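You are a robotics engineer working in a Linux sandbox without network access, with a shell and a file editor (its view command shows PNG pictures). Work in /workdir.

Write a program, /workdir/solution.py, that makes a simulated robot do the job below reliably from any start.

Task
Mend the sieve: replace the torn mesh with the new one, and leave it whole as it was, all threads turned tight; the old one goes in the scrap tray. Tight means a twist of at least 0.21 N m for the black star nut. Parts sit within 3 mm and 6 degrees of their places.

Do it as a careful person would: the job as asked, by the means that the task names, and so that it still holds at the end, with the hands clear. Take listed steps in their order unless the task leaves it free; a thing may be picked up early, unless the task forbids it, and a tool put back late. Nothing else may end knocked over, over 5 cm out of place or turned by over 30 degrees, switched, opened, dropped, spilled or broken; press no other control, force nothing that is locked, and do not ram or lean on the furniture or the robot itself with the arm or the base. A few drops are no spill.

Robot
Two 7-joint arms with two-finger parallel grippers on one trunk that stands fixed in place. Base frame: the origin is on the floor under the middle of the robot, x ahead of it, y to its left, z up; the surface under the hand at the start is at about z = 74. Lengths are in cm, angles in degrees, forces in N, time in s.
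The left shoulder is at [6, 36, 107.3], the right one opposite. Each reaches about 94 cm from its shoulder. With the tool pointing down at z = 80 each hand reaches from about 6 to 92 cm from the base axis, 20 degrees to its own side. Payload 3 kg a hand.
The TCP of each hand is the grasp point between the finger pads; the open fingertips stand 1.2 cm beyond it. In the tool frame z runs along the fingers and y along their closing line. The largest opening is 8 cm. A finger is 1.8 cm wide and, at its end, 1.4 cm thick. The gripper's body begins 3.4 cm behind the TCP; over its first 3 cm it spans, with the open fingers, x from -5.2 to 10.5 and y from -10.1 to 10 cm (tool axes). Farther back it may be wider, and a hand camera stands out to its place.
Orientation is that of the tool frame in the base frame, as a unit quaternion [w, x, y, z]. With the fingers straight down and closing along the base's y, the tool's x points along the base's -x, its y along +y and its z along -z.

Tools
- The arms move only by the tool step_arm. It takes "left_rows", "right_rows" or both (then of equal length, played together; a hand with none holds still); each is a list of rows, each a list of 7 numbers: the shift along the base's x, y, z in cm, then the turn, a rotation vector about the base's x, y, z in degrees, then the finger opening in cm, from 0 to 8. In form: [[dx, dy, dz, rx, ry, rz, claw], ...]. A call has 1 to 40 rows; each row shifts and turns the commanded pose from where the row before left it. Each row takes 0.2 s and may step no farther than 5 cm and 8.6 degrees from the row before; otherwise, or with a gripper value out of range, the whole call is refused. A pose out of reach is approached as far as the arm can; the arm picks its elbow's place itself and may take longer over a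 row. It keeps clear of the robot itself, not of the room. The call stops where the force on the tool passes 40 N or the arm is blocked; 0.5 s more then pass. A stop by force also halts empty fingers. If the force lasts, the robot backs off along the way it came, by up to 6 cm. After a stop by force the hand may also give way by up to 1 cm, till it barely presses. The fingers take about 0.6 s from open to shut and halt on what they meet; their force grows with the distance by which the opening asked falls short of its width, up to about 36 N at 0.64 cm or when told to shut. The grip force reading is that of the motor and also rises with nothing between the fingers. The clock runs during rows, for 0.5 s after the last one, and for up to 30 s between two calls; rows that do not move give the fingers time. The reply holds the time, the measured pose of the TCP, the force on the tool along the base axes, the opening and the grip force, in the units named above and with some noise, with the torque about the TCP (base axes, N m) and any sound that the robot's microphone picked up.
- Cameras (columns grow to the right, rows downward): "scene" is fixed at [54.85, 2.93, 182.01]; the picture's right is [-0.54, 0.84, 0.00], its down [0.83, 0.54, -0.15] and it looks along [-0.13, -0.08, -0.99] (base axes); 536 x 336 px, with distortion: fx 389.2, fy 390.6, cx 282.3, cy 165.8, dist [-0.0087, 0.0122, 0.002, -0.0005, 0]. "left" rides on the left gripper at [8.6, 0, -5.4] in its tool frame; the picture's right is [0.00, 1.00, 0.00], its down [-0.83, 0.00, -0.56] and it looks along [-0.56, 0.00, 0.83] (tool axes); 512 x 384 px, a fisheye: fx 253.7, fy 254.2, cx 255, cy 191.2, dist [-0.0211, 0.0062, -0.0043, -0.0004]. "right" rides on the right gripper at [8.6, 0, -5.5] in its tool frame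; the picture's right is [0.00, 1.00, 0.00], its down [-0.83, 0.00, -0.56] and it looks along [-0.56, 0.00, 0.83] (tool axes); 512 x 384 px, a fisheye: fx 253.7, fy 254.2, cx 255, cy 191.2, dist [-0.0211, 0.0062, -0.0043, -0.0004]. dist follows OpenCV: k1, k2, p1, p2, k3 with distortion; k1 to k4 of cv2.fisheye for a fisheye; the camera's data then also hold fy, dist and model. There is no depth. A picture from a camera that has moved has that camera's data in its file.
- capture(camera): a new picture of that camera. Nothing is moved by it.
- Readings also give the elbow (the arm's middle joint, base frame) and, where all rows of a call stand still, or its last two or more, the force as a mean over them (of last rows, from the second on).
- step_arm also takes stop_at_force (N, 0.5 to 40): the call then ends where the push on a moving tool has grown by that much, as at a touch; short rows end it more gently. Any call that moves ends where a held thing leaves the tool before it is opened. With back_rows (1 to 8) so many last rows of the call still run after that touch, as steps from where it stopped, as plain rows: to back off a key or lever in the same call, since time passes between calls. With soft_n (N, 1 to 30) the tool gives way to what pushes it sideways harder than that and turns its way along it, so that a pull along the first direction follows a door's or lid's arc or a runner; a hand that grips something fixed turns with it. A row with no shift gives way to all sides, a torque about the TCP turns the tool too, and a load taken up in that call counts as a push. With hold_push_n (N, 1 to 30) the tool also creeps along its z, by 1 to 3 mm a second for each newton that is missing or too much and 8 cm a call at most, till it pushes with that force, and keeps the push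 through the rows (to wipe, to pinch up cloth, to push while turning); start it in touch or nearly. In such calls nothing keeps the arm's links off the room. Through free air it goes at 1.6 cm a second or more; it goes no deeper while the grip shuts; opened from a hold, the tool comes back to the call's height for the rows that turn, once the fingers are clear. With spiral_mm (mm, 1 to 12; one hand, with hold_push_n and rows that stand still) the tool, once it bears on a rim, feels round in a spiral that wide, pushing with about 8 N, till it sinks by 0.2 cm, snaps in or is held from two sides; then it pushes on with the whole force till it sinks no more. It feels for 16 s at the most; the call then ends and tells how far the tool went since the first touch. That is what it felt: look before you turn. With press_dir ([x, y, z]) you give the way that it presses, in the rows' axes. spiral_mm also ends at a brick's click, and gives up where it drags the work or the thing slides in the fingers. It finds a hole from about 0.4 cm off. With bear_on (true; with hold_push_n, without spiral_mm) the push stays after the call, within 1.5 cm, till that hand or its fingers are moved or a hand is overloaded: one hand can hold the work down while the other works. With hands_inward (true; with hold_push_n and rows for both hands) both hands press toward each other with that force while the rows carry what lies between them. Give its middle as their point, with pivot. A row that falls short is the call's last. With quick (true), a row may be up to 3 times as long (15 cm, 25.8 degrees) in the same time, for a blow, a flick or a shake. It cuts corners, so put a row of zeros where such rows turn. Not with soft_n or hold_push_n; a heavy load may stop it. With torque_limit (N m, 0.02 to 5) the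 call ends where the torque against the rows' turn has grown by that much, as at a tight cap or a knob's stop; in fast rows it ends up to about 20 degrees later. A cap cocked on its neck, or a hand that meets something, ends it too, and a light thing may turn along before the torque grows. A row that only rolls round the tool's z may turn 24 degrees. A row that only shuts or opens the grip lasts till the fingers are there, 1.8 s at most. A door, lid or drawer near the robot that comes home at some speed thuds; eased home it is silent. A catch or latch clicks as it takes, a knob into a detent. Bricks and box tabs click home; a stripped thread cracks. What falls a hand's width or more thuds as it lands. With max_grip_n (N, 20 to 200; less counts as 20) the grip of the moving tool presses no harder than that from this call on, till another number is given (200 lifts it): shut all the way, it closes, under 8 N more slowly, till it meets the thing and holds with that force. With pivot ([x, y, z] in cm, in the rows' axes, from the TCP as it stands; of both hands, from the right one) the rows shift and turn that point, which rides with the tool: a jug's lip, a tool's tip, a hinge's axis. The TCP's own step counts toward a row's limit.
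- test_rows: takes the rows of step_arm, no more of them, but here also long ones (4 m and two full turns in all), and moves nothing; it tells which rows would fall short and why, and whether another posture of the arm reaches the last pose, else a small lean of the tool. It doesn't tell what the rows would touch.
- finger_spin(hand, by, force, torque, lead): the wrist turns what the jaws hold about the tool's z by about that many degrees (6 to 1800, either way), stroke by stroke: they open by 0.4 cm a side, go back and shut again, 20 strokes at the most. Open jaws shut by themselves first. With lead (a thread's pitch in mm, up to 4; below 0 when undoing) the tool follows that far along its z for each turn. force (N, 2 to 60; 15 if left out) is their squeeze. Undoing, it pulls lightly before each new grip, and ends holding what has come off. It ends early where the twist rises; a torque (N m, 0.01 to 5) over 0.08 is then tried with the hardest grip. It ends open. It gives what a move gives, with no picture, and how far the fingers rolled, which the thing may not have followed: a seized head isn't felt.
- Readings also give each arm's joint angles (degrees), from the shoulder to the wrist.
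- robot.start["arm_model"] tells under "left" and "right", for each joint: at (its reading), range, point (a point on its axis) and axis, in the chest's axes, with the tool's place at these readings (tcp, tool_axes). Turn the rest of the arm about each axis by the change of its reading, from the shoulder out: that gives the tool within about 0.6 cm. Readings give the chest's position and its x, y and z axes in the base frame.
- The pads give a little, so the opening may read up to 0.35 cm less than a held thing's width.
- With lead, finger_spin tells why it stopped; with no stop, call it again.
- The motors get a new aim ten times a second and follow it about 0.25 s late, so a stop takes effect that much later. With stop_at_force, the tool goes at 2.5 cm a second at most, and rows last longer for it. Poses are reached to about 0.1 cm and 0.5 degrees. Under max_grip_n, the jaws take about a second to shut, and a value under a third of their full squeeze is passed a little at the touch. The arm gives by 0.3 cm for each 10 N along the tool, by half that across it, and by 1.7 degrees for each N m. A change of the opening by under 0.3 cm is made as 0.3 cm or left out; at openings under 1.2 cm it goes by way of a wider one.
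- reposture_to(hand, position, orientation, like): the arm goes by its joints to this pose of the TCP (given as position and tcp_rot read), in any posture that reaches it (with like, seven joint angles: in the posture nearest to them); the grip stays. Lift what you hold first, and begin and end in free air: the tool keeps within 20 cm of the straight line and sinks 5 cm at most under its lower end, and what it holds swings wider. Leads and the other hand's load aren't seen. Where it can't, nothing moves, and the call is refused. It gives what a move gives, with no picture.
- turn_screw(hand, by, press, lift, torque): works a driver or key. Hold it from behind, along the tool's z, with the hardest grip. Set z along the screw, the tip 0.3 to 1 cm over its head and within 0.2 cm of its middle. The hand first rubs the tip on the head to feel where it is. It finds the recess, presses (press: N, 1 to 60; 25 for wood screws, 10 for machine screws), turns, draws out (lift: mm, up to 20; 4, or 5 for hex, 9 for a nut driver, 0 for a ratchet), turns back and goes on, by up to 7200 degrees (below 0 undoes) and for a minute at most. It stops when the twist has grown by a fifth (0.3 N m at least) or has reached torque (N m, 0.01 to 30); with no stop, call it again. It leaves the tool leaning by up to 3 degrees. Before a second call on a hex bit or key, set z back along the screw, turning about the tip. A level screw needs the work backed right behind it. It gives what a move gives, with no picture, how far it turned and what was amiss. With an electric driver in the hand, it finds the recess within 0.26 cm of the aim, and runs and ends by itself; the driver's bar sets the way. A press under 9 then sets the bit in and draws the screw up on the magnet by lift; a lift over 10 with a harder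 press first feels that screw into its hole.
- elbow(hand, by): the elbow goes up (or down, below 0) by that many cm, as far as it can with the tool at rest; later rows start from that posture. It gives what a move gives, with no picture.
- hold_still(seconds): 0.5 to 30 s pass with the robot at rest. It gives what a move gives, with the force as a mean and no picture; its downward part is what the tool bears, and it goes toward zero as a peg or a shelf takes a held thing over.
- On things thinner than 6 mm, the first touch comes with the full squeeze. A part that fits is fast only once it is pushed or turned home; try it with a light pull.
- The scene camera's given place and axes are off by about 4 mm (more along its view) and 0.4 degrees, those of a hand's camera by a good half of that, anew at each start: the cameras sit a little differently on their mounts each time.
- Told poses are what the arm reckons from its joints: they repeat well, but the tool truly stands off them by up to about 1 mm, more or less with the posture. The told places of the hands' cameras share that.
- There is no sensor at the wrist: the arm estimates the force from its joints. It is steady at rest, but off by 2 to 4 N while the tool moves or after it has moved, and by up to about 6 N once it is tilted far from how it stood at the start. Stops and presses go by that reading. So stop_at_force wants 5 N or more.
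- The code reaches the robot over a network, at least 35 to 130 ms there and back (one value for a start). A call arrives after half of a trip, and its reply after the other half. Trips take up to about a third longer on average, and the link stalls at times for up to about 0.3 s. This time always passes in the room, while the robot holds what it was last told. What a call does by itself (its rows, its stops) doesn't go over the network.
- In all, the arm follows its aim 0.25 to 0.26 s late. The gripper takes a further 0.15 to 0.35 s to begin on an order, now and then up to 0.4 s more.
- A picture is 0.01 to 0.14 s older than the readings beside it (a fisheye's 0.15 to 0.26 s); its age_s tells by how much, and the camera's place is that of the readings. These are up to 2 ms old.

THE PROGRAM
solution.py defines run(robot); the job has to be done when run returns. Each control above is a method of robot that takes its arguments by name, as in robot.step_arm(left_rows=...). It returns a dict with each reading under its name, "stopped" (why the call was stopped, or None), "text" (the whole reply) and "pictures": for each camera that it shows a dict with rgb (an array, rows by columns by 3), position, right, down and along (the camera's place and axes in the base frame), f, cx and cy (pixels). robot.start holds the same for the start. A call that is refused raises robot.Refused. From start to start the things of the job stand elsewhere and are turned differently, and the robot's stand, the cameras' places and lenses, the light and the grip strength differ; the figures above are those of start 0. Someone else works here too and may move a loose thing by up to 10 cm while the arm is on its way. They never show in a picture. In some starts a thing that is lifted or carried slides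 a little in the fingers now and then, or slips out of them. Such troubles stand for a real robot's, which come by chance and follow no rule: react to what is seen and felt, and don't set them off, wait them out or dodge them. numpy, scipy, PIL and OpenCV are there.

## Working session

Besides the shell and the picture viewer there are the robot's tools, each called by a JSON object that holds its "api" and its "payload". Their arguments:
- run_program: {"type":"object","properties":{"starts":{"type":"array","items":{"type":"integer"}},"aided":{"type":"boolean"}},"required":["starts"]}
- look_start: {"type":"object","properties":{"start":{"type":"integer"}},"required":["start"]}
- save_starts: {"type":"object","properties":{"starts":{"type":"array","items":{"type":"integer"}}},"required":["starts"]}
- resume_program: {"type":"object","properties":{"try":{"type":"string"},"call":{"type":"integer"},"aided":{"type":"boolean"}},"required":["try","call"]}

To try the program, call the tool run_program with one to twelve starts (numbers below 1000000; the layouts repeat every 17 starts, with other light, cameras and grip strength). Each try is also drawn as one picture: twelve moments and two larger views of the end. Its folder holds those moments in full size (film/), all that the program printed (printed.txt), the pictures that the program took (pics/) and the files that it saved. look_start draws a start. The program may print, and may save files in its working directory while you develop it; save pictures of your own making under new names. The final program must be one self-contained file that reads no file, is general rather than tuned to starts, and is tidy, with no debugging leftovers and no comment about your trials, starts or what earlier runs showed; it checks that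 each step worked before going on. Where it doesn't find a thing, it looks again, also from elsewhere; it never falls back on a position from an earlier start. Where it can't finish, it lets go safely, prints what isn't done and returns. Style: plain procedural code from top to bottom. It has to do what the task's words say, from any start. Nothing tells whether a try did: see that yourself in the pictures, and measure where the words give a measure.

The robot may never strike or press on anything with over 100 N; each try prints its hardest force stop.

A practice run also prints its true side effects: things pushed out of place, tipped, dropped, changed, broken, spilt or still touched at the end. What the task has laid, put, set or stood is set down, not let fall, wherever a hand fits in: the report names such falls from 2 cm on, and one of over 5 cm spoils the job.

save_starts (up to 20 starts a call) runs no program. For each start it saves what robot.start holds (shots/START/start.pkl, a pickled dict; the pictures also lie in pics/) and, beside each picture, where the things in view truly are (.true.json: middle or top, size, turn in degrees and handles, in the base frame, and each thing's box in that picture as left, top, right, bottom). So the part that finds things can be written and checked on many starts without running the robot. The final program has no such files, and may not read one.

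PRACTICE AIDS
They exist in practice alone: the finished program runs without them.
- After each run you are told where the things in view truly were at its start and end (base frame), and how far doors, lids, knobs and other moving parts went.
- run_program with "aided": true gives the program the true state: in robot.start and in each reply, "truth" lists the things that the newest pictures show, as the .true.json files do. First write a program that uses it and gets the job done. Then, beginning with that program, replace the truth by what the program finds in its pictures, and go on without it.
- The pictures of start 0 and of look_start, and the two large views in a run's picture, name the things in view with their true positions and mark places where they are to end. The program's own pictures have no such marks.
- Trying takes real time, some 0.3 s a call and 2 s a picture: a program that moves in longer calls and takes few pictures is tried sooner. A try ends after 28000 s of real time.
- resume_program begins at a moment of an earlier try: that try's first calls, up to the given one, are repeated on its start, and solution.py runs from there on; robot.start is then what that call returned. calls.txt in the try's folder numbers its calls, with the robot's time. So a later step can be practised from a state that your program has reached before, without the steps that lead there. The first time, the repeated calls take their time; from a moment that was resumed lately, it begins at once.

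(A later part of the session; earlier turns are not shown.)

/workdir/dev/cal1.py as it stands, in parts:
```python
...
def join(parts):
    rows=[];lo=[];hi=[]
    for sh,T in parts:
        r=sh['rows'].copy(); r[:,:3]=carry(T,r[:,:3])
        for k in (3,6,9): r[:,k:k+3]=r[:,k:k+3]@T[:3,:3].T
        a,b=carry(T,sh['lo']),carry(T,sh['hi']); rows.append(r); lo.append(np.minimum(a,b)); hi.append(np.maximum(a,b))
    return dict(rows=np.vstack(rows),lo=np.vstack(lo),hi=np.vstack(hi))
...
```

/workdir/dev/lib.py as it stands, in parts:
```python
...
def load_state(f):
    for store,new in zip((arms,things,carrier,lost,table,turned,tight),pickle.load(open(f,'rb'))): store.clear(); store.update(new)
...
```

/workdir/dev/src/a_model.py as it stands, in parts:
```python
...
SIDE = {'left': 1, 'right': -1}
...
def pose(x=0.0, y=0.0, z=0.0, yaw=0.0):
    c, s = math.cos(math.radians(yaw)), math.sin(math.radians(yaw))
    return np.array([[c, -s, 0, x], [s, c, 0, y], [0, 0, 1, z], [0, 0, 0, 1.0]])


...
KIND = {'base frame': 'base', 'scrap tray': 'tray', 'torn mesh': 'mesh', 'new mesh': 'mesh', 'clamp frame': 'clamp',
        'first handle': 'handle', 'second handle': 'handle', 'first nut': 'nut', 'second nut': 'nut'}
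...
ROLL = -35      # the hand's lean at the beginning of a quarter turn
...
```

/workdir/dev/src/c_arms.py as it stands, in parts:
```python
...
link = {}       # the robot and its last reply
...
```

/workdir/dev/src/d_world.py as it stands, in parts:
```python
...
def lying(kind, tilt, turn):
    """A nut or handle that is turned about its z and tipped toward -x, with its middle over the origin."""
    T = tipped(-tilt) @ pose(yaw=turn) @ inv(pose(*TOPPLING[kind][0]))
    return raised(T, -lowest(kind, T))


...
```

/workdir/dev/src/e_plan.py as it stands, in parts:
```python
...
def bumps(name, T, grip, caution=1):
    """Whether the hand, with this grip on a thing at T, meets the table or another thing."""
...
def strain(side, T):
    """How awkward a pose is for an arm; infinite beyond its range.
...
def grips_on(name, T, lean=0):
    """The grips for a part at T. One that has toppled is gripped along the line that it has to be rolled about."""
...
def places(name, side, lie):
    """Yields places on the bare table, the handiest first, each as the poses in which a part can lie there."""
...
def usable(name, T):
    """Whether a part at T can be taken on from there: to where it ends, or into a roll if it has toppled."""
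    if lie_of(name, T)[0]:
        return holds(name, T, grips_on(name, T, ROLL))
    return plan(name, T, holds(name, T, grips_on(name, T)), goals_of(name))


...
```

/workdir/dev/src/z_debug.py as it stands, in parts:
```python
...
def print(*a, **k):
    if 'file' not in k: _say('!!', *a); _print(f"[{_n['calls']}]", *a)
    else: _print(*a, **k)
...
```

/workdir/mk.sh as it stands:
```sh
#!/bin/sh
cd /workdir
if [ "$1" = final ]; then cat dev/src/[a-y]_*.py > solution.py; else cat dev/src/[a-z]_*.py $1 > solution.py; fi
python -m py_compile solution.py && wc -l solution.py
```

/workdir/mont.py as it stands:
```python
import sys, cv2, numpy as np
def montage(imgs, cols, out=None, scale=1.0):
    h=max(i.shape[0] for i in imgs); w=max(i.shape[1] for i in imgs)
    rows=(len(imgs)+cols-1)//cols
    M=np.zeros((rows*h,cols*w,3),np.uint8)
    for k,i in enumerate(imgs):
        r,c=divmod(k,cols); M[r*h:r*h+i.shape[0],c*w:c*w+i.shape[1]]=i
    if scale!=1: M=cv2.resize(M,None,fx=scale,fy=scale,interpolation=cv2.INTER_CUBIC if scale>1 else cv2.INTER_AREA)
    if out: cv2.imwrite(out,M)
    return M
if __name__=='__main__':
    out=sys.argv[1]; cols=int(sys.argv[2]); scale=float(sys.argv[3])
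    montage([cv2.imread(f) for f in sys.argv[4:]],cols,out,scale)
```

```bash
cd /workdir; cat dev/src/e_plan.py dev/src/z_debug.py; cat dev/x3.py dev/x4.py dev/t15.py
```

```text
# ---------------------------------------------------------------- choosing grips and places

GRID = lattice(range(25, 106), range(-42, 76), TABLE)
GRID_ROWS = 81
table = {}      # 'votes': over 0 where the grid shows bare table; 'kept': the place kept for the clamp frame


def survey(views):
    """Notes where these pictures show bare table. A near view counts more than a far one."""
    votes = np.zeros(len(GRID))
    for view in views:
        uv = project(view, GRID)
        light, red, yellow = sample(view['tint'], uv).T
        ray = GRID - view['T'][:3, 3]
        steep = (ray[:, 2] / np.linalg.norm(ray, axis=1)) ** 2
        bare = (light > 0.35) & (red > -0.15) & (red < 0.08) & (yellow < 0.085)
        seen = (steep > 0.15) & in_picture(view, uv, 8) & ~hidden(view, GRID, others())
        votes += seen * steep * np.where(bare, 1, -1)
    table['votes'] = np.where(votes == 0, table.get('votes', 0), votes)


def seat_of(name):
    """Where a part belongs on the sieve; a nut is first put where it rides on its thread."""
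    return where(BASE) @ pose(z=RIDE * (KIND[name] == 'nut')) @ SEATS[name]


def goals_of(name):
    """The poses in which a part may end."""
    if name == 'torn mesh':
        return [where(TRAY) @ pose(z=0.4, yaw=turn) for turn in (0, 180)]
    turns = dict(nut=range(0, 360, 30), mesh=(0, 180)).get(KIND[name], (0,))
    return [seat_of(name) @ pose(yaw=turn) for turn in turns]


def opening_for(name, grip):
    lengthwise = KIND[name] == 'handle' and abs(grip[0, 1]) > 0.7
    return GRIPS[KIND[name]][1] + 1.6 * lengthwise


def bumps(name, T, grip, caution=1):
    """Whether the hand, with this grip on a thing at T, meets the table or another thing."""
    if KIND[name] != 'nut' and np.linalg.norm(T[:3, 3] - seat_of(name)[:3, 3]) < 1.0 and tilt_of(grip) < 3:
        return False
    hand, body = T @ grip, gripper_shape(opening_for(name, grip), BODY)
    room = caution * np.array([[0.2, 0.2, 0]] * 6 + [[1, 1, 0.3]] * len(BODY))
    lo, hi = body['lo'] - room, body['hi'] + room
    corners = np.vstack([lattice((a[0], b[0]), (a[1], b[1]), a[2]) for a, b in zip(body['lo'], body['hi'])])
    return carry(hand, corners)[:, 2].min() < TABLE - 0.3 * (tilt_of(hand) > 30) or any(
        within(carry(inv(hand) @ P, np.r_[part['rows'][:, :3], part['face']]), lo, hi).any()
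        for part, P in others(name) if apart(P, hand) < 32 + 0.3 * tilt_of(hand))


def strain(side, T):
    """How awkward a pose is for an arm; infinite beyond its range.

    A hand that leans far needs a stretched arm, and it may not lean back, as that lowers the forearm.
    """
    joint = T @ pose(z=HAND)
    reach, angle, tilt, y = apart(shoulder(side), joint), abs(wrist(side, T)), tilt_of(T), min(T[1, 3], joint[1, 3])
    cramped = tilt > 25 and (reach < 50 or reach < apart(shoulder(side), T) - 4)
    if not 28 < reach < REACH or angle > 150 or y < -40 or tilt > 60 or cramped:
        return math.inf
    return 0.05 * max(0.0, reach - 66) ** 2 + 0.1 * max(0.0, angle - 110) + max(0.0, -30 - y) + 0.5 * tilt


def leaning_grips(grips):
    """Grips with a leaning hand, for a part that lies too far out or too near the sieve."""
    return [nudged(grip @ pose(z=0.2), [0, 0, 0, *lean, 0]) for grip in grips for angle in (10, 16, 22)
            for lean in ((0, angle), (0, -angle), (np.sign(inv(grip)[1, 3].round()) * angle, 0))]


def lie_of(name, T):
    """How a part at T rests: its tilt, and the turns about its z that lying() may take for it."""
    kind, tilt, turn = KIND[name], tilt_of(T), math.degrees(math.atan2(-T[2, 1], T[2, 0]))
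    if kind not in TOPPLING or tilt < 45:
        return 0, []
    if tilt > 135:
        return TOPPLING[kind][1], range(0, 360, 45) if kind == 'nut' else [0]
    return 90, [turn if kind == 'nut' else 90 * round(turn / 90)]


def grips_on(name, T, lean=0):
    """The grips for a part at T. One that has toppled is gripped along the line that it has to be rolled about."""
    tilt, turns = lie_of(name, T)
    if not tilt:
        return GRIPS[KIND[name]][0]
    middle = pose(*TOPPLING[KIND[name]][0])
    return [middle @ pose(yaw=-turn) @ tipped(tilt + lean) @ pose(z=0.9, yaw=yaw)
            for turn in turns for yaw in ((0,) if lean else (0, 180))]


def holds(name, T, grips, caution=1):
    """The ways to take a part that lies at T, as (cost, hand, grip). After mishaps, others get their chance."""
    found = [(strain(side, T @ grip) + 0.005 * abs(spin_between(side, arms[side]['aim'], T @ grip))
              + 8 * (side == 'right') + np.random.uniform(0, 2 * link['mishaps']), side, grip)
             for grip in grips for side in SIDE]
    return [hold for hold in found if hold[0] < math.inf and not bumps(name, T, hold[2], caution)]


def holds_now(name, grips, caution=1):
    """The ways to take a part where it is. What is held keeps its hand and grip."""
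    if carrier[name] in SIDE:
        return [(0, carrier[name], inv(things[name]))]
    return holds(name, where(name), grips, caution)


def plan(name, T, ways, goals):
    """The hand, grip and goal that best bring a part from T to one of the goals, or None."""
    options = [(cost + strain(side, goal @ grip) + 0.01 * abs(spin_between(side, T @ grip, goal @ grip)),
                side, grip, goal) for cost, side, grip in ways for goal in goals]
    return next((option[1:] for option in sorted(options, key=lambda option: option[0])
                 if option[0] < math.inf and not bumps(name, option[3], option[2])), None)


def elbow_room(name):
    """For each point of the grid, how far the bare table reaches round it, with this thing left out."""
    free = cv2.medianBlur((table['votes'] > 0).reshape(GRID_ROWS, -1).astype(np.uint8), 3).ravel() > 0
    kept = [(SHAPES['clamp'], table['kept'])] if name != 'clamp frame' and 'kept' in table else []
    for part, T in others(name) + kept:
        free &= ~within(carry(inv(T), GRID)[:, :2], part['lo'].min(0)[:2] - 0.5, part['hi'].max(0)[:2] + 0.5)
    return cv2.distanceTransform(np.pad(free.reshape(GRID_ROWS, -1), 1).astype(np.uint8), cv2.DIST_L2, 5)[1:-1, 1:-1]


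def room_round(name, T, room):
    part = SHAPES[KIND[name]]
    i, j = np.rint(carry(T, np.r_[part['rows'][:, :3], part['face']]) - GRID[0]).astype(int).T[:2]
    return room[np.clip(i, 0, room.shape[0] - 1), np.clip(j, 0, room.shape[1] - 1)].min()


def places(name, side, lie):
    """Yields places on the bare table, the handiest first, each as the poses in which a part can lie there."""
    room, now = elbow_room(name), where(name)
    half = min(SHAPES[KIND[name]]['hi'].max(0)[:2])
    reach = np.linalg.norm(GRID[:, :2] - shoulder(side)[:2, 3], axis=1)
    from_sieve = np.linalg.norm(np.maximum(abs(carry(inv(where(BASE)), GRID))[:, :2] - (15, 8), 0), axis=1)
    cost = 0.15 * np.linalg.norm(GRID[:, :2] - now[:2, 3], axis=1) + np.maximum(0, abs(reach - 57) - 11)
    cost += 1.5 * np.maximum(0, 13 - from_sieve)        # the gripper's body needs room beside the sieve
    ranked = sorted((cost[i] + more, margin, i) for margin, more in ((5, 0), (3.5, 3), (2.5, 9), (1.5, 25))
                    for i in np.flatnonzero((reach < REACH + half) & (room.ravel() > margin + half))[::2])
    for _, margin, i in ranked:
        goals = [pose(*GRID[i], yaw_of(now) + turn) @ lie for turn in range(0, 360, 15 if half > 5 else 45)]
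        yield [goal for goal in goals if room_round(name, goal, room) > margin]


def usable(name, T):
    """Whether a part at T can be taken on from there: to where it ends, or into a roll if it has toppled."""
    if lie_of(name, T)[0]:
        return holds(name, T, grips_on(name, T, ROLL))
    return plan(name, T, holds(name, T, grips_on(name, T)), goals_of(name))


def free_place(name):
    """The hand, grip and goal for setting a part aside. One that has toppled is rolled a quarter turn if it can be."""
    kind, T = KIND[name], where(name)
    tilt, turns = lie_of(name, T)
    grips = grips_on(name, T)
    leaning = leaning_grips(grips)
    ways = holds_now(name, grips) or holds_now(name, leaning) or holds_now(name, grips + leaning, -1)
    if not ways:
        raise GiveUp(f'the {name} lies where it cannot be gripped')
    options = [(ways, lying(kind, tilt, turns[0]) if tilt else pose())]
    if tilt:
        options[:0] = [(holds_now(name, [grip]), lying(kind, 90 * (tilt > 90), turn))
                       for turn, grip in zip(turns, grips_on(name, T, ROLL))]
    for ways, lie in options:
        for side in dict.fromkeys(way[1] for way in sorted(ways, key=lambda way: way[0])):
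            for goals in islice((goals for goals in places(name, side, lie) if plan(name, T, ways, goals)), 100):
                choice = plan(name, T, ways, [goal for goal in goals if usable(name, goal)])
                if choice:
                    return choice
    raise GiveUp(f'there is no room for the {name}')




# ================================================================ development aids
import pickle as _pk, os as _os, traceback as _tb
_log = open('log.txt', 'w'); _n = dict(calls=0, pics=0); _truth = {}
np.set_printoptions(precision=2, suppress=True, linewidth=200)
def _say(*a): print(f"[{_n['calls']}|{link['reply']['t']:.0f}s]", *a, file=_log, flush=True)
def _p(T): return f"({T[0,3]:.2f} {T[1,3]:.2f} {T[2,3]:.2f} y{yaw_of(T):.1f} t{tilt_of(T):.1f})"
_TN = {'base frame': 'sieve base frame', 'clamp frame': 'sieve clamp frame', 'first nut': 'black star nut', 'second nut': 'black star nut', 'first handle': 'green sieve handle', 'second handle': 'green sieve handle'}
def _true(name, T):
    c = T @ pose(1.6) if KIND[name] == 'handle' else T
    xs = [x for x in _truth.get('now', []) if x['name'] == _TN.get(name, name) and 'centre' in x]
    if not xs: return ''
    x = min(xs, key=lambda x: np.hypot(x['centre'][0] - c[0, 3], x['centre'][1] - c[1, 3]))
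    m = carry(c, [0, 0, x['size'][2] / 2]); per = SHAPES[KIND[name]]['period']
    return f"err {m - x['centre']} y{wrap((yaw_of(T) - x['yaw']) * 360 / per) * per / 360:.1f} truetilt {x['tilt']}"
class _Robot:
    def __init__(s, r): s._r = r; s.start = r.start; s.Refused = r.Refused
    def __getattr__(s, k):
        def call(**kw):
            r = getattr(s._r, k)(**kw); _n['calls'] += 1
            if k == 'capture':
                t = r.get('truth'); _truth['now'] = (t['things'] if isinstance(t, dict) else t) or []
            else:
                h = kw.get('hand') or ('left' if 'left_rows' in kw else 'right'); o = {a: b for a, b in kw.items() if 'rows' not in a and k == 'step_arm'}
                print(f"[{_n['calls']}|{r['t']:.0f}s]   {k[:4]} {h[0]} n{len(kw.get(h + '_rows', []))} {r[h + '_position']} aim {_p(arms[h]['aim'])} F{r[h + '_force']} w{r[h + '_gripper_width']} j3 {r[h + '_joint angles'][2]}", o or '', (r['stopped'] or '')[:110], *[l for l in r['text'].split('\n') if 'sound' in l or 'heard' in l or 'went since' in l], file=_log, flush=True)
            return r
        return call
_look = look
def look(camera):
    v = _look(camera)
    _pk.dump(dict(camera=camera, T=v['T'], arms=arms, things=things, carrier=carrier, lost=lost, width=reading(camera, 'gripper_width') if camera in SIDE else 0, truth=_truth.get('now')), open(f"s{_n['calls']:04d}.pkl", 'wb'))
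    return v
_locate = locate; _scores = []
def locate(*a, **k):
    r = _locate(*a, **k); _scores.append(round(float(r[1]), 2)); return r
_see = see
def see(view, name, *sp):
    _scores.clear(); ok = _see(view, name, *sp); _say('  see', name, _scores, _p(where(name)), _true(name, where(name)), '' if ok else 'FAILED'); return ok
_see_load = see_load
def see_load(view, name):
    _scores.clear()
    try: return _see_load(view, name)
    finally: _say('  load', name, _scores, _p(things[name]), _true(name, where(name)))
_search = search
def search(view, name, *a):
    keep = _scores[:]; _scores.clear(); T, s = _search(view, name, *a); _say('  search', view['side'], name, _scores, round(s, 2), T is not None and _p(T)); _scores[:] = keep; return T, s
_toppled = search_toppled
def search_toppled(view, name, *a):
    keep = _scores[:]; _scores.clear(); T, s = _toppled(view, name, *a); _say('  toppled', view['side'], name, sorted(_scores)[::-1][:6], round(s, 2), T is not None and _p(T)); _scores[:] = keep; return T, s
_attempt = attempt
def attempt(step, *a):
    if True:
        _say('STEP', step.__name__, *a)
        _pk.dump((arms, things, carrier, lost, table, turned, tight, _n), open(f"state{_n['calls']:04d}.pkl", 'wb'))
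    return _attempt(step, *a)
_print = print
def print(*a, **k):
    if 'file' not in k: _say('!!', *a); _print(f"[{_n['calls']}]", *a)
    else: _print(*a, **k)
_run = run
def run(robot):
    try: _run(_Robot(robot))
    except Exception: _print(_tb.format_exc(), file=_log, flush=True); raise
    _say('END', {k: round(v) for k, v in turned.items()}, gap(arms['left']['told mount'], arms['left']['mount']))
def _restore(robot, f):
    link.update(robot=robot, mishaps=0)
    s = _pk.load(open(f, 'rb'))
    if isinstance(s, dict):
        for store, k in ((arms, 'arms'), (things, 'things'), (carrier, 'carrier'), (lost, 'lost')): store.clear(); store.update(s[k])
    else:
        for store, new in zip((arms, things, carrier, lost, table, turned, tight), s): store.clear(); store.update(new)
    take_reply(robot.start)
    for arm in arms.values(): arm['aim'] = arm['at']
def rep(tag, side='left'):
    r = link['reply']; _print(tag, f"t{r['t']:.1f}", r[side+'_position'], round(yaw_of(arms[side]['at']),1), round(tilt_of(arms[side]['at']),1), r[side+'_joint angles'], r[side+'_elbow'], r[side+'_force'], (r['stopped'] or '')[:70])
def _restore(robot, f):
    link.update(robot=robot, mishaps=0)
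    s = _pk.load(open(f, 'rb'))
    if isinstance(s, dict):
        for store, k in ((arms, 'arms'), (things, 'things'), (carrier, 'carrier'), (lost, 'lost')): store.clear(); store.update(s[k])
    else:
        for store, new in zip((arms, things, carrier, lost, table, turned, tight), s): store.clear(); store.update(new)
    take_reply(robot.start)
    for arm in arms.values(): arm['aim'] = arm['at']
def rep(tag, side='left'):
    r = link['reply']; _print(tag, f"t{r['t']:.1f}", r[side+'_position'], round(yaw_of(arms[side]['at']),1), round(tilt_of(arms[side]['at']),1), r[side+'_joint angles'], r[side+'_elbow'], r[side+'_force'], (r['stopped'] or '')[:70])
def rgrip(name, tilt, turn): return pose(*TOPPLING[KIND[name]][0]) @ pose(yaw=-turn) @ tipped(tilt + ROLL) @ pose(z=0.9)
def topple(name, tilt, turn):
    global usable
    kind = KIND[name]; grip = rgrip(name, tilt, turn)
    if not holds(name, where(name), [grip]):
        keep = usable; usable = lambda name, T: holds(name, T, [grip], 2)
        try: park(name)
        finally: usable = keep
    T = where(name); ways = holds(name, T, [grip])
    lie = lying(kind, tilt - 90, turn)
    for goals in places(name, 'left', lie):
        choice = plan(name, T, ways, goals)
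        if choice: break
    side, grip, goal = choice
    _say('TOPPLE', name, tilt, turn, _p(T @ grip), _p(goal @ grip))
    pick_up(name, side, grip)
    travel(side, raised(goal, 5) @ grip); rep('over goal', side)
    try: set_down(side, name, goal)
    except Mishap as e: _say('!!', e); lost.discard(name)
def turn_now(name):
    T = where(name); return math.degrees(math.atan2(T[2, 1], -T[2, 0]))
def upright(name):
    if lie_of(name, where(name))[0]:
        park(name); raise Mishap('again')
def run(robot):
    robot = _Robot(robot); _restore(robot, '/workdir/runs/023_start2/end.pkl')
    for f in (lambda: topple('first nut', -90, turn_now('first nut')), lambda: topple('second nut', 0, 0), lambda: topple('first handle', -90, 0),
              lambda: attempt(upright, 'second handle'), lambda: topple('second handle', 0, 90)):
        try: f()
        except Exception: _say(_tb.format_exc()); get_clear()
    _pk.dump((arms, things, carrier, lost, table, turned, tight, _n), open('mid.pkl', 'wb')); _say('MID')
    for name in (*NUTS, *HANDLES):
        try:
            things[name] = pose(*where(name)[:2, 3] + (2, -2), TABLE); lost.add(name)
            attempt(upright, name)
        except Exception: _say(_tb.format_exc()); get_clear(); lost.clear()
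    _pk.dump((arms, things, carrier, lost, table, turned, tight, _n), open('end.pkl', 'wb'))
exec(open('/workdir/dev/lib.py').read())
import collections
link['mishaps']=1; rng=np.random.default_rng(1)
for d in sorted(glob.glob('runs/020_start[12568]')+['runs/020_start11','runs/019_start3','runs/019_start9','runs/019_start16']):
    steps=[(int(l[1:l.index('|')]),l.split('STEP ')[1].strip()) for l in open(d+'/log.txt') if 'STEP' in l]
    res=collections.Counter(); t0=time.time()
    for step,name in (('unscrew second nut','first nut'),('take_off second handle','first handle'),('put_on first handle','first handle'),('put_on second nut','second nut')):
        n=[c for c,s in steps if s==step][0]
        for k in range(5):
            load_state(f'{d}/state{n:04d}.pkl'); kind=KIND[name]
            tilt=rng.choice([90,90,TOPPLING[kind][1]]); turn=0 if tilt>90 else rng.choice([0,90,180,270])
            at=where(name) if 'put_on' in step else where(BASE)@pose(*[(10,5.5,5.9),(3,1,2),(15,5,0),(8,-12,0)][k%4])
            things[name]=pose(*(at[:2,3]+rng.normal(size=2)*.5),at[2,3],rng.uniform(0,360))@lying(kind,tilt,turn); carrier[name]=None
            seq=''
            try:
                while lie_of(name,where(name))[0] and len(seq)<10:
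                    s,g,T=free_place(name); seq+=s[0].upper() if abs(tilt_of(T)-tilt_of(where(name)))>30 else s[0]; things[name]=T
            except GiveUp as e: seq+='!'+str(e)[:9]+str(k%4)
            res[kind[0]+':'+seq]+=1
    print(d[5:],dict(res),round(time.time()-t0))
```

```bash
cd /workdir; cat dev/src/f_job.py
```

```text
# ---------------------------------------------------------------- handling parts

def attempt(step, *arguments):
    """Runs a step, and after a mishap gets clear, finds what is missing and runs it again."""
    for link['mishaps'] in range(10):
        try:
            for name in sorted(lost):
                find(name)
                note_if_seated(name)
            return step(*arguments)
        except (Mishap, link['robot'].Refused) as mishap:
            print('Trying again:', mishap)
            get_clear()
    raise GiveUp('a step failed again and again')


def get_clear():
    for side, arm in arms.items():
        try:
            arm['aim'] = arm['at']
            if not load_of(side) and arm['opening'] == 0:
                play(side, finger_rows(side, min(8.0, reading(side, 'gripper_width') + 0.8)))
            rise(side)
        except (Mishap, link['robot'].Refused) as mishap:
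            print('While getting clear:', mishap)


def seated(name):
    """Whether a part sits where it belongs on the sieve. A nut may ride high, and a handle lean, till it is tight."""
    T, seat, period = where(name), seat_of(name), SHAPES[KIND[name]]['period']
    high, askew = T[2, 3] - seat[2, 3], wrap((yaw_of(T) - yaw_of(seat)) * 360 / period) * period / 360
    if apart(T, seat) > 0.6:
        return False
    if KIND[name] == 'nut':
        return -RIDE - 0.3 < high < 0.35 and tilt_of(T) < 7
    if name in HANDLES and name not in map(UNDER.get, tight):
        return -0.3 < high < 0.6 and abs(askew) < 5 and tilt_of(T) < 12
    return abs(high) < 0.3 and abs(askew) < 5 and tilt_of(T) < 3


def note_if_seated(name):
    if name in SEATS and seated(name):
        hand_over(name, BASE)
        if name == 'clamp frame':
            things[name] = SEATS[name]


def see_closely(side, name, shift):
    """Corrects the pose of a thing under the hand, and that of the sieve if the thing is on it."""
    view = look(side)
    if carrier[name] == BASE:
        must_see(view, BASE, shift)
        must_see(view, name, 0.12, 0.12, 2.5 if name in HANDLES else 0.7)
    else:
        must_see(view, name, shift, shift * 0.7, shift * 3)


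def pick_up(name, side, grip):
    least, most = GRIPS[KIND[name]][2]
    ready(side)
    travel(side, raised(where(name) @ grip, 7), opening_for(name, grip))
    see_closely(side, name, 0.6)
    move(side, raised(grip_pose(side, name, grip), 2.4))
    see_closely(side, name, 0.15)
    if lower(side, trimmed(side, grip_pose(side, name, grip))) > 0.3:
        raise Mishap(f'the fingers met something over the {name}')
    play(side, finger_rows(side, 0.0))
    if not least < reading(side, 'gripper_width') < most:
        raise Mishap(f'the fingers did not get hold of the {name}')
    leaning = name in HANDLES and carrier[name] == BASE
    hand_over(name, side)
    axis = things[name][:3, 2]
    things[name] = nudged(pose(), [0, 0, 0, *np.degrees(axis[1] * np.cross(Y, axis))]) @ things[name]   # pads square it
    if leaning:
        move(side, trimmed(side, raised(seat_of(name), 0.5) @ inv(things[name])))
    rise(side)


def hand_for(side, name, T, grip):
    """The hand's pose with this grip on a part at T. A nut is round, so it is taken as the hand is turned."""
    if KIND[name] == 'nut':
        T = T @ pose(yaw=yaw_of(inv(T) @ arms[side]['aim'] @ inv(grip)))
    return T @ grip


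def grip_pose(side, name, grip):
    """The hand's pose on a part: upright, unless it really leans."""
    T = hand_for(side, name, where(name), grip)
    return T if tilt_of(T) > 3 else pose(*T[:3, 3], yaw_of(T))


def let_go(side, name):
    hand_over(name, None)
    play(side, finger_rows(side, max(1.8, reading(side, 'gripper_width') + 0.7)))
    move(side, raised(arms[side]['aim'], 7), 2.5)


def get_hold(name):
    """Makes sure that a part is held by a hand that can bring it to where it ends. Returns the hand and the goal."""
    choice = plan(name, where(name), holds_now(name, GRIPS[KIND[name]][0]), goals_of(name))
    if not choice:
        park(name)
        raise Mishap(f'the {name} needed another grip')
    side, grip, goal = choice
    if carrier[name] != side:
        pick_up(name, side, grip)
    return side, goal


def set_down(side, name, goal):
    """Sets a held thing down at goal, over which the hand stands, and sees where it has come to rest."""
    see_load(look(side), name)
    T = hand_for(side, name, goal, inv(things[name]))
    move(side, raised(T, 1.0), 2.5)
    if lower(side, raised(T, -0.15)) > 0.7 + 0.01 * tilt_of(T):
        table['votes'][np.linalg.norm(GRID[:, :2] - goal[:2, 3], axis=1) < 4] = -1
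        raise Mishap(f'something lies under the {name}')
    let_go(side, name)
    must_see(look(side), name, 0.3, 0.12, 1.0)


def park(name):
    side, grip, goal = free_place(name)
    if carrier[name] != side:
        pick_up(name, side, grip)
    travel(side, raised(goal, 5) @ grip)
    set_down(side, name, goal)


def take_off(name):
    """Takes a part off the sieve and sets it on the table. One that fell on the way may stay where it lies clear."""
    if carrier[name] is not None or in_the_way(name):
        park(name)


def in_the_way(name):
    points = carry(inv(where(BASE)) @ where(name), SHAPES[KIND[name]]['rows'][:, :3])
    return within(points[:, :2], (-16, -11), (16, 11)).any() or tilt_of(where(name)) > 5


def in_tray(name):
    T = inv(where(TRAY)) @ where(name)
    return carrier[name] is None and T[2, 3] < 1.0 and tilt_of(T) < 4 and abs(T[0, 3]) < 5 and abs(T[1, 3]) < 4


def scrap(name):
    if not in_tray(name):
        side, goal = get_hold(name)
        goal = inv(where(TRAY)) @ goal
        travel(side, raised(where(TRAY) @ goal, 9) @ inv(things[name]))
        must_see(look(side), TRAY, 1.0, 0.2, 0.2)
        move(side, raised(where(TRAY) @ goal, 4.2) @ inv(things[name]), 2.5)
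        set_down(side, name, where(TRAY) @ goal)
    if not in_tray(name):
        raise Mishap(f'the {name} does not lie in the tray')


def put_on(name):
    """Puts a part in its place on the sieve and sees that it sits there."""
    if carrier[name] == BASE:
        return
    side, goal = get_hold(name)
    insert(side, name, inv(where(BASE)) @ goal)
    let_go(side, name)
    if name in HANDLES:
        things[name] = things[name] @ LEANING
    view = look(side)
    must_see(view, name, 0.2, 0.3, 4 if name in HANDLES else 2)
    must_see(view, BASE, 0.2)
    note_if_seated(name)
    if carrier[name] != BASE:
        raise Mishap(f'the {name} does not sit right')


def look_past_frame(side, home, name):
    """A held frame hides all on its side of the hand, so the base frame is looked at from over its middle."""
    travel(side, pose(*where(BASE)[:2, 3], SAFE + 1, yaw_of(home)) @ pose(-3, math.copysign(2, things[name][1, 3])))
    view = look(side)
    see_load(view, name)
    must_see(view, BASE, 0.4)


def insert(side, name, seat):
    """Lines a held part up with its seat by the camera, leads it in and lowers it home."""
    kind, arm = KIND[name], arms[side]
    frame, corners = kind in ('clamp', 'mesh'), SHAPES[kind]['rows'][:, :3]

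    def hand_pose(height):
        return hand_for(side, name, where(BASE) @ pose(z=height) @ seat, inv(things[name]))

    def straight_to(height):
        return raised(arm['aim'], hand_pose(height)[2, 3] - arm['aim'][2, 3])

    for tries in range(4):
        if frame:
            look_past_frame(side, hand_pose(0), name)
        if frame or not tries:
            travel(side, hand_pose(ENTRY[kind] + 1.8))
        for height, shift in ((0.7, 0.4), (0.25, 0.1)):
            view = look(side)
            score = see_load(view, name)
            if not frame:
                must_see(view, BASE, shift)
            move(side, trimmed(side, hand_pose(ENTRY[kind] + height)))
        before, unloaded = things[name], reading(side, 'force')[2]
        inside = trimmed(side, hand_pose(ENTRY[kind] - 0.8))
        if frame and tries:
            move(side, raised(inside, 0.8))
            wiggle(side, 0.5, 0.12 + 0.05 * tries)
        blocked = lower(side, inside) > 0.35 or reading(side, 'force')[2] > unloaded + 6.5
        if blocked and not frame:
            play(side, finger_rows(side, 0.0) * 3, hold_push_n=8, spiral_mm=4)
            arm['aim'] = arm['at']
            blocked = arm['at'][2, 3] - inside[2, 3] > 0.35
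        if not blocked and see_load(look(side), name) > score - 0.17:
            if (carry(things[name], corners) - carry(before, corners))[:, 2].max() < 0.35:
                break
        move(side, straight_to(ENTRY[kind] + 1.8), 1.5)
    else:
        raise Mishap(f'the {name} does not go on')
    home = straight_to(-0.12)
    if lower(side, home) > 0.35:
        wiggle(side, 0.3, 0.15)
        if lower(side, home) > 0.6:
            raise Mishap(f'the {name} does not go home')


# ---------------------------------------------------------------- the nuts

def nut_hand(name):
    return 'left' if apart(shoulder('left'), where(name)) < REACH - 1.5 else 'right'


def open_angles(side, name, sense):
    """The wrist angles at which the open fingers clear the handle's bar, the longest stroke in this sense first."""
    angles = [-sense * angle for angle in range(140, -100, -5)]
    along = yaw_of(where(BASE))
    return [a for a in angles if abs(wrap(2 * (yaw_of(with_wrist(side, where(name), a)) - along))) < 84]


def grip_nut(side, name, angle):
    """Grips a nut on its stud with this wrist angle, after a fresh look from just over it."""
    arm = arms[side]

    def on_nut():
        return raised(with_wrist(side, where(name), angle), 1.55)

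    over = apart(arm['aim'], where(name)) < 1
    if over:
        rows = finger_rows(side, 3.5)
        rows += rows_to(side, pose(*arm['aim'][:2, 3], on_nut()[2, 3] + 1.8, yaw_of(arm['aim'])))
        rows += roll_rows(side, 0) * 2 + finger_rows(side, GRIPS['nut'][1])
        play(side, rows + roll_rows(side, angle - wrist(side, arm['aim'])))
    if not over or crooked(side):
        travel(side, raised(on_nut(), 7), GRIPS['nut'][1])
        see_closely(side, name, 0.6)
        move(side, raised(on_nut(), 1.8))
    see_closely(side, name, 0.25)
    if lower(side, pose(*(arm['aim'] - arm['at'])[:3, 3]) @ on_nut()) > 0.3:
        raise Mishap(f'the fingers met something beside the {name}')
    play(side, finger_rows(side, 0.0))
    least, most = GRIPS['nut'][2]
    if not least < reading(side, 'gripper_width') < most:
        raise Mishap(f'the fingers did not get hold of the {name}')


def turn_nut(side, name, angle, place, press=0.0):
    """Turns the gripped nut, counter-clockwise for an angle over 0, and follows it along its thread.

    Each stroke also draws the nut a little toward place, or the loose sieve would creep away.
    """
    back, start = np.clip(0.6 * (place - where(name))[:2, 3], -0.2, 0.2), wrist(side, arms[side]['at'])
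    try:
        play(side, roll_rows(side, angle, (*back, angle / 360 * PITCH - press)))
    finally:
        angle = wrist(side, arms[side]['at']) - start
        turned[name] += abs(angle)
        height = np.clip(things[name][2, 3] - SEATS[name][2, 3] + angle / 360 * PITCH, 0, RIDE)
        things[name] = pose(*things[name][:2, 3], SEATS[name][2, 3] + height, yaw_of(things[name]) + angle)


def unscrew(name):
    """Undoes a nut till it lifts without the sieve, and keeps hold of it."""
    if carrier[name] != BASE:
        return
    side = nut_hand(name)
    ready(side)
    tight.discard(name)
    things[UNDER[name]], place = SEATS[UNDER[name]] @ LEANING, where(name)
    for enough in (THREAD + 300, THREAD + 700, THREAD + 1500):
        while turned[name] < enough - 30:
            start = open_angles(side, name, 1)[0]
            grip_nut(side, name, start)
            turn_nut(side, name, min(enough - turned[name], 140 - start), place)
        grip_nut(side, name, min(open_angles(side, name, 1), key=abs))
        hand_over(name, side)
        before = where(BASE)
        move(side, raised(arms[side]['aim'], 0.7), 0.25)
        must_see(look(side), BASE, 0.2, 0.25, 1.5)
        if (where(BASE) @ SEATS[name])[2, 3] - (before @ SEATS[name])[2, 3] < 0.3:
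            turned[name] = 0
            return rise(side)
        things[BASE] = before
        move(side, raised(arms[side]['aim'], -0.7), 0.25)
        hand_over(name, BASE)
    raise GiveUp(f'the {name} does not come off')


def run_down(side, name):
    """Screws a nut down in long strokes till it is a little short of its seat."""
    place = where(name)
    for _ in range(25):
        start = open_angles(side, name, -1)[0]
        grip_nut(side, name, start)
        seen_height = things[name][2, 3] - SEATS[name][2, 3]
        left = max(THREAD - 150 - turned[name], (seen_height - 0.3) / PITCH * 360)
        if left < 10:
            return
        turn_nut(side, name, -min(left, 140 + start), place, 0.12 * (seen_height > RIDE - 0.2))
    raise GiveUp(f'the {name} does not take the thread')


def grip_flats(side, name):
    """Grips a nut where it is narrowest, as the fingers cannot slip there."""
    widths = {}
    for angle in open_angles(side, name, -1)[:12:3]:
        grip_nut(side, name, angle)
        widths[angle] = reading(side, 'gripper_width')
        if widths[angle] < 2.8:
            return
    if widths[angle] > min(widths.values()):
        grip_nut(side, name, min(widths, key=widths.get))


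def tighten(name):
    """Turns a nut till the whole sieve begins to turn with it.

    The wrist's own reading of a twist is too coarse, so the sieve's friction on the table serves as the gauge.
    With the sieve pressed down by 10 N, it takes about 0.5 N m to turn it.
    """
    side = nut_hand(name)
    ready(side)
    try:
        run_down(side, name)
    finally:
        if BASE in lost:        # the nut may have come to its seat early and swung the sieve round
            turned[name] = THREAD
    things[UNDER[name]] = SEATS[UNDER[name]]
    for _ in range(7):
        grip_flats(side, name)
        unloaded = reading(side, 'force')[2]
        move(side, raised(arms[side]['aim'], -0.3))
        must_see(look(side), BASE, 0.2)
        while wrist(side, arms[side]['aim']) > -140:
            push, before = reading(side, 'force')[2] - unloaded, yaw_of(where(BASE))
            turn_nut(side, name, -6, where(name), float(np.clip(0.015 * (10 - push), -0.1, 0.1)))
            must_see(look(side), BASE, 0.5)
            if push > 6 and wrap(before - yaw_of(where(BASE))) > 2.5:
                move(side, raised(arms[side]['aim'], 0.3))
                play(side, finger_rows(side, 3.4))
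                rise(side)
                tight.add(name)
                return
    raise GiveUp(f'the {name} does not get tight')


# ---------------------------------------------------------------- the job

def begin(robot):
    link.update(robot=robot, mishaps=0)
    for store in (arms, things, carrier, lost, table, turned, tight):
        store.clear()
    arms.update(left={}, right={})
    turned.update(dict.fromkeys(NUTS, 0))
    tight.update(NUTS)
    take_reply(robot.start)
    for side, arm in arms.items():
        view = make_view(robot.start['pictures'][side])
        mount = inv(arm['at']) @ view['T']
        arm.update({'told mount': mount}, mount=mount, cast=view['grey'], aim=arm['at'], opening=8.0, ready=False)
    for name in KIND:
        on_sieve = name in SEATS and name != 'new mesh'
        things[name], carrier[name] = (SEATS[name], BASE) if on_sieve else (pose(60, 10, TABLE), None)
    lost.update((BASE, TRAY, 'new mesh'))
    views = [view_of(camera, robot.start['pictures'][camera]) for camera in ('left', 'right', 'scene')]
    for name in (BASE, TRAY, 'new mesh'):
        for view in views:
            T, score = search(view, name, pose(60, 15), 42)
            if score > GOOD + 0.1:
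                things[name] = T
                lost.discard(name)
                break
    survey(views[:2])


def look_round():
    survey(calibrate('left'))
    table['kept'] = free_place('clamp frame')[2]


def inspect():
    """Looks the finished sieve over from both ends. Returns what is amiss."""
    for name in NUTS:
        side = nut_hand(name)
        travel(side, viewpoint(side, where(name), open_angles(side, name, -1)[0] * 0.5, SAFE + 2), 8.0)
        view = look(side)
        must_see(view, BASE, 0.6)
        for part in ('clamp frame', UNDER[name], name):
            must_see(view, part, 0.15, 0.15, 1.0)
    high = [name for name in NUTS if (inv(where(BASE) @ SEATS[name]) @ where(name))[2, 3] > 0.25]
    return [f'The {name} does not sit right.' for name in SEATS
            if name != 'torn mesh' and (name in high or not seated(name))]


def leave(side):
    """Sets down what the hand may still hold, and takes the hand away."""
    for last_resort in (False, True):
        try:
            name = load_of(side)
            if name and last_resort:
                lower(side, raised(arms[side]['aim'], TABLE - where(name)[2, 3]))
                let_go(side, name)
            elif name:
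                park(name)
            get_clear()
            return rest(side)
        except (Mishap, GiveUp, link['robot'].Refused) as mishap:
            print('While leaving:', mishap)


def run(robot):
    steps = [('look round', look_round)]
    for name in NUTS:
        steps += [(f'undo the {name}', unscrew, name), (f'put the {name} aside', take_off, name)]
    steps += [(f'take the {name} off', take_off, name) for name in (*HANDLES, 'clamp frame')]
    steps += [('put the torn mesh in the scrap tray', scrap, 'torn mesh')]
    steps += [(f'put the {name} on', put_on, name) for name in ('new mesh', 'clamp frame', *HANDLES)]
    for name in NUTS:
        steps += [(f'put the {name} on', put_on, name), (f'tighten the {name}', tighten, name)]
    begin(robot)
    try:
        while steps:
            attempt(*steps[0][1:])
            steps.pop(0)
        print(' '.join(attempt(inspect)) or 'The sieve is mended.')
    except GiveUp as reason:
        print(f'Stopped, as {reason}. Not done:', '; '.join(step[0] for step in steps))
    for side in SIDE:
        leave(side)
```

```bash
cd /workdir; cat dev/lib.py dev/ed.py; ./mk.sh; cat > dev/t16.py <<'E'
exec(open('/workdir/dev/lib.py').read())
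link['mishaps']=1
for d in sorted(glob.glob('runs/020_start[12568]')+['runs/020_start11','runs/019_start3','runs/019_start9','runs/019_start16']):
    steps=[(int(l[1:l.index('|')]),l.split('STEP ')[1].strip()) for l in open(d+'/log.txt') if 'STEP' in l]
    out=[]
    for step,name in (('unscrew second nut','first nut'),('take_off second handle','first handle'),('put_on first handle','first handle'),('put_on second nut','second nut')):
        n=[c for c,s in steps if s==step][0]
        load_state(f'{d}/state{n:04d}.pkl'); kind=KIND[name]
        T=lying(kind,90,0); grip=grips_on(name,T,ROLL)[0]
        r=''
        for side in SIDE:
            t0=time.time(); k=0; first=None
            for i,goals in enumerate(places(name,side,pose())):
                ok=[g for g in goals if strain(side,g@grip)<math.inf and not bumps(name,g,grip)]
                if ok:
                    u=any(usable(name,g) for g in ok)
                    r+=f' {side[0]}:{i}{"" if u else "u"}'
                    if u or k>2: break
                    k+=1
            else: r+=f' {side[0]}:none'
            r+=f'({time.time()-t0:.1f})'
        out.append(r)
    print(d[5:],' |'.join(out))
E
python dev/t16.py
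```

```text
import pickle, json, sys, time, glob, os
sys.path.insert(0,'/workdir')
from mont import montage
exec(''.join(open(f).read() for f in sorted(glob.glob('/workdir/dev/src/[a-y]_*.py'))))
np.set_printoptions(precision=2,suppress=True,linewidth=170)
def draw(rgb,view,items,s=2,crop=None,gain=1.3):
    im=cv2.resize((255*(np.asarray(rgb)[:,:,::-1]/255)**(1/gain)).astype(np.uint8),None,fx=s,fy=s,interpolation=cv2.INTER_CUBIC)
    for k,(sh,T) in enumerate(items):
        P,t=outline(view,sh,T,items[:k]+items[k+1:])
        if not len(P): continue
        uv,n,w,off=profiles(view,T,P,t,1)
        for p,ww in zip(uv,w.max(1)):
            cv2.circle(im,(int((p[0]+.5)*s*8-4),int((p[1]+.5)*s*8-4)),7,(255,255,0) if ww>0.15 else (255,0,255),-1,cv2.LINE_AA,3)
    if crop: im=im[int(crop[1]*s):int(crop[3]*s),int(crop[0]*s):int(crop[2]*s)]
    return im
def load_state(f):
    for store,new in zip((arms,things,carrier,lost,table,turned,tight),pickle.load(open(f,'rb'))): store.clear(); store.update(new)
def pic_files(d): return sorted(f for f in glob.glob(d+'/pics/*.png') if not os.path.basename(f).startswith('000'))
def load_pic(d,n):
    """The view and state of call n of a run."""
    ss=sorted(glob.glob(d+'/s[0-9]*.pkl')); k=ss.index(f'{d}/s{n:04d}.pkl'); s=pickle.load(open(ss[k],'rb'))
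    f=[x for x in glob.glob(f'{d}/pics/*_{s["camera"]}.png') if int(os.path.basename(x).split('_')[0])==PICNO(d,n)][0]
    p=json.load(open(f[:-4]+'.json')); p['rgb']=cv2.imread(f)[:,:,::-1].copy()
    for store,new in ((arms,s['arms']),(things,s['things']),(carrier,s['carrier']),(lost,s['lost'])): store.clear(); store.update(new)
    v=make_view(p,arms[s['camera']]['cast'] if s['camera'] in SIDE else None); v['T']=s['T']; v['rgb']=p['rgb']; v['truth']=s['truth']
    if s['camera'] in SIDE: v.update(side=s['camera'],blockers=[(gripper_shape(s['width']),arms[s['camera']]['at'])])
    return v
def PICNO(d,n):
    ss=sorted(glob.glob(d+'/s[0-9]*.pkl')); return int(os.path.basename(pic_files(d)[ss.index(f'{d}/s{n:04d}.pkl')]).split('_')[0])
def map_image(k=3):
    im=np.repeat((table['votes']>0).reshape(GRID_ROWS,-1,1),3,2).astype(np.uint8)*110+40; im=cv2.resize(im,None,fx=k,fy=k,interpolation=0)
    for n in things:
        for p in carry(where(n),SHAPES[KIND[n]]['rows'][:,:3]): cv2.circle(im,(int((p[1]+42.5)*k),int((p[0]-24.5)*k)),0,dict(nut=(0,0,0),handle=(0,255,0),tray=(0,0,255),mesh=(255,255,255)).get(KIND[n],(0,200,255)),-1)
    return im
def sub(f,a,b):
    s=open('/workdir/dev/src/'+f).read(); assert s.count(a)==1,(f,a,s.count(a)); open('/workdir/dev/src/'+f,'w').write(s.replace(a,b))
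def swap(f,start,end,new):
    s=open('/workdir/dev/src/'+f).read(); a=s.index(start); b=s.index(end,a+1) if end else len(s); open('/workdir/dev/src/'+f,'w').write(s[:a]+new+s[b:])
1623 solution.py
019_start16  l:11(0.1) r:65(0.2) | l:6(0.0) r:64(0.1) | l:2(0.0) r:173u r:246u r:251u r:255u(0.3) | l:0(0.0) r:14(0.1)
019_start3  l:55(0.3) r:2(0.1) | l:241(0.2) r:271u r:402u r:444u r:539(0.6) | l:50u l:185(0.2) r:277u r:345u r:355u r:356u(0.3) | l:18(0.1) r:0(0.1)
019_start9  l:0(0.0) r:4(0.0) | l:3(0.0) r:7(0.0) | l:7(0.0) r:7u r:10u r:20u r:26u(0.1) | l:17(0.1) r:0(0.0)
020_start1  l:0(0.0) r:0(0.0) | l:60u l:85u l:87u l:88u(0.1) r:0u r:2u r:8u r:9u(0.0) | l:51u l:73u l:74u l:80u(0.1) r:1u r:2u r:4u r:12u(0.0) | l:10(0.0) r:3(0.0)
020_start11  l:21(0.1) r:0(0.0) | l:10(0.0) r:0u r:2u r:4u r:6u(0.0) | l:10(0.0) r:0u r:2u r:4u r:5u(0.0) | l:1(0.0) r:0(0.1)
020_start2  l:0(0.0) r:0(0.0) | l:143(0.2) r:40u r:41u r:48u r:69u(0.1) | l:94(0.1) r:26u r:28u r:33u r:57u(0.0) | l:8(0.1) r:1(0.0)
020_start5  l:0(0.0) r:41(0.1) | l:1(0.0) r:569(0.4) | l:1(0.0) r:522(0.3) | l:6(0.0) r:188(0.2)
020_start6  l:27(0.1) r:0(0.0) | l:41u l:57(0.0) r:2(0.0) | l:41u l:57(0.0) r:0(0.0) | l:0(0.0) r:17(0.0)
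020_start8  l:7(0.1) r:0(0.0) | l:7(0.0) r:18(0.0) | l:7(0.0) r:18(0.0) | l:0(0.0) r:1(0.0)
```

```bash
cd /workdir; grep -n '!!' runs/020_start10/log.txt | head; n=$(grep '!!' runs/020_start10/log.txt | head -1 | sed 's/\[\([0-9]*\).*/\1/'); cat dev/lg.sh; dev/lg.sh 020_start10 $((n-12)) $((n+14)) 190
```

```text
98:[78|146s] !! Trying again: row 1 steps farther than a row can; nothing moved
112:[89|159s] !! Trying again: the first nut slipped out of the fingers
161:[130|228s] !! Stopped, as the first nut cannot be found. Not done: put the first nut aside; undo the second nut; put the second nut aside; take the first handle off; take the second handle off; take the clamp frame off; put the torn mesh in the scrap tray; put the new mesh on; put the clamp frame on; put the first handle on; put the second handle on; put the first nut on; tighten the first nut; put the second nut on; tighten the second nut
#!/bin/sh
# lg.sh run_start from to
awk -F'[[|]' -v a=$2 -v b=$3 '$2>=a && $2<=b' /workdir/runs/$1/log.txt | sed "s/ truetilt 0 *$//; s/stopped in row \([0-9]*\) ([a-z]* hand): the force on the tool changed.*/TOUCH\1/; s/{'stop_at_force': \([0-9]*\)}/saf\1/; s/  */ /g; s/, / /g; s/ frame//" | cut -c1-${4:-170}
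[66|123s] see base [0.87] (47.72 13.89 73.99 y95.7 t0.0) err [ 0.02 -0.01 -0.01] y-0.3
[66|123s] see first nut [0.65] (46.67 23.93 82.01 y-36.7 t0.1) err [-0.03 -0.07 0.01] y0.3
[67|125s] step l n4 [46.6 23.95 83.55] aim (46.66 23.97 83.49 y-121.5 t0.0) F[-0.6 -0.4 -1.3] w4.03 j3 -49.6 saf7 
[68|126s] step l n1 [46.59 23.94 83.55] aim (46.66 23.97 83.49 y-121.5 t0.0) F[-0.5 0.1 -0.6] w2.91 j3 -49.7 
[69|129s] step l n9 [46.68 24.09 83.65] aim (46.77 24.17 83.56 y78.5 t0.0) F[-1.4 1.8 -0.6] w2.91 j3 -74.7 
[70|133s] step l n14 [46.69 24.1 85.43] aim (46.77 24.17 85.34 y-121.2 t0.0) F[-0.1 -0.4 -0.6] w4.0 j3 -57.0 
[71|133s] see base [0.87] (47.75 13.90 73.99 y95.9 t0.0) err [ 0.05 -0.1 -0.01] y-0.1
[71|133s] see first nut [0.64] (46.68 23.89 82.04 y161.6 t0.1) err [ 0.08 -0.11 0.04] y-1.4
[72|135s] step l n4 [46.57 23.91 83.6] aim (46.66 23.96 83.50 y-121.6 t0.0) F[0.3 0.5 0.0] w4.0 j3 -49.9 saf7 
[73|136s] step l n1 [46.56 23.93 83.6] aim (46.66 23.96 83.50 y-121.6 t0.0) F[0.5 0.3 -0.4] w2.82 j3 -49.9 
[74|139s] step l n9 [46.65 24.12 83.69] aim (46.75 24.16 83.57 y78.4 t0.0) F[-1.8 -0.1 -0.8] w2.82 j3 -75.0 
[75|143s] step l n14 [46.73 24.04 85.47] aim (46.75 24.16 85.34 y-121.2 t0.0) F[-0.3 0.1 0.1] w4.03 j3 -57.6 
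[76|143s] see base [0.88] (47.74 13.89 74.00 y95.9 t0.0) err [ 0.04 -0.11 -0. ] y-0.1
[76|143s] see first nut [0.71] (46.65 23.89 82.03 y1.3 t0.0) err [ 0.05 -0.11 0.03] y-1.7
[77|145s] step l n4 [46.5 23.88 83.55] aim (46.59 23.95 83.50 y-121.6 t0.0) F[0.1 1.6 -0.6] w4.03 j3 -50.5 saf7 
[78|146s] step l n1 [46.5 23.87 83.55] aim (46.59 23.95 83.50 y-121.6 t0.0) F[0.4 1.7 -0.7] w2.88 j3 -50.5 
[78|146s] !! Trying again: row 1 steps farther than a row can; nothing moved
[79|147s] step l n1 [46.5 23.87 83.54] aim (46.50 23.87 83.55 y-121.4 t0.2) F[0.5 1.5 -0.8] w3.66 j3 -50.5 
[80|148s] step l n2 [46.54 23.95 88.02] aim (46.50 23.87 88.00 y-121.4 t0.2) F[1.1 0.1 0.1] w3.66 j3 -65.8 
[81|150s] step l n6 [46.52 23.85 85.4] aim (46.50 23.87 85.38 y-121.7 t0.0) F[-0.9 0.5 1.3] w3.97 j3 -57.9 
[82|150s] see base [0.83] (47.68 13.93 73.99 y95.8 t0.0) err [-0.02 -0.07 -0.01] y-0.2
[82|150s] see first nut [0.72] (46.58 23.95 82.03 y0.9 t0.1) err [-0.02 -0.05 0.03] y-2.1
[83|152s] step l n4 [46.59 23.92 83.62] aim (46.52 23.91 83.58 y-121.5 t0.0) F[-0.1 0.5 -0.1] w3.97 j3 -50.7 saf7 
[84|154s] step l n1 [46.59 23.9 83.63] aim (46.52 23.91 83.58 y-121.5 t0.0) F[0.8 1.1 0.1] w2.85 j3 -50.7 
[85|154s] step l n1 [46.63 23.9 83.65] aim (46.56 23.87 83.59 y-101.5 t0.0) F[0.0 1.4 -0.6] w2.85 j3 -54.7 
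[86|156s] step l n3 [46.61 23.86 84.26] aim (46.56 23.87 84.29 y-101.5 t0.0) F[0.2 0.3 -0.7] w2.85 j3 -57.1 
[87|156s] see base [0.71] (47.69 13.93 73.99 y95.8 t0.2) err [-0.01 -0.09 -0.01] y-0.2
[88|157s] step l n1 [46.66 23.86 85.57] aim (46.56 23.87 85.54 y-101.5 t0.0) F[-0.3 0.8 -0.5] w2.85 j3 -62.7 
[88|157s] STEP take_off first nut
[89|159s] step l n4 [46.64 23.91 90.58] aim (46.56 23.87 90.54 y-101.5 t0.0) F[0.1 0.7 -0.8] w0.0 j3 -72.9 stopped in row 4 (left hand): the held thing left the tool; the commanded pose is n
[89|159s] !! Trying again: the first nut slipped out of the fingers
[90|160s] step l n1 [46.65 23.9 90.57] aim (46.64 23.91 90.58 y-101.6 t0.3) F[0.4 0.7 -0.8] w0.81 j3 -72.9 
[91|160s] step l n1 [46.72 23.89 93.01] aim (46.64 23.91 93.00 y-101.6 t0.3) F[-0.7 0.0 -1.7] w0.81 j3 -66.5 
[92|163s] repo l n0 [47.12 26.41 92.98] aim (46.64 23.91 93.00 y-101.6 t0.3) F[-0.5 -0.3 -0.7] w0.81 j3 -0.3 
```

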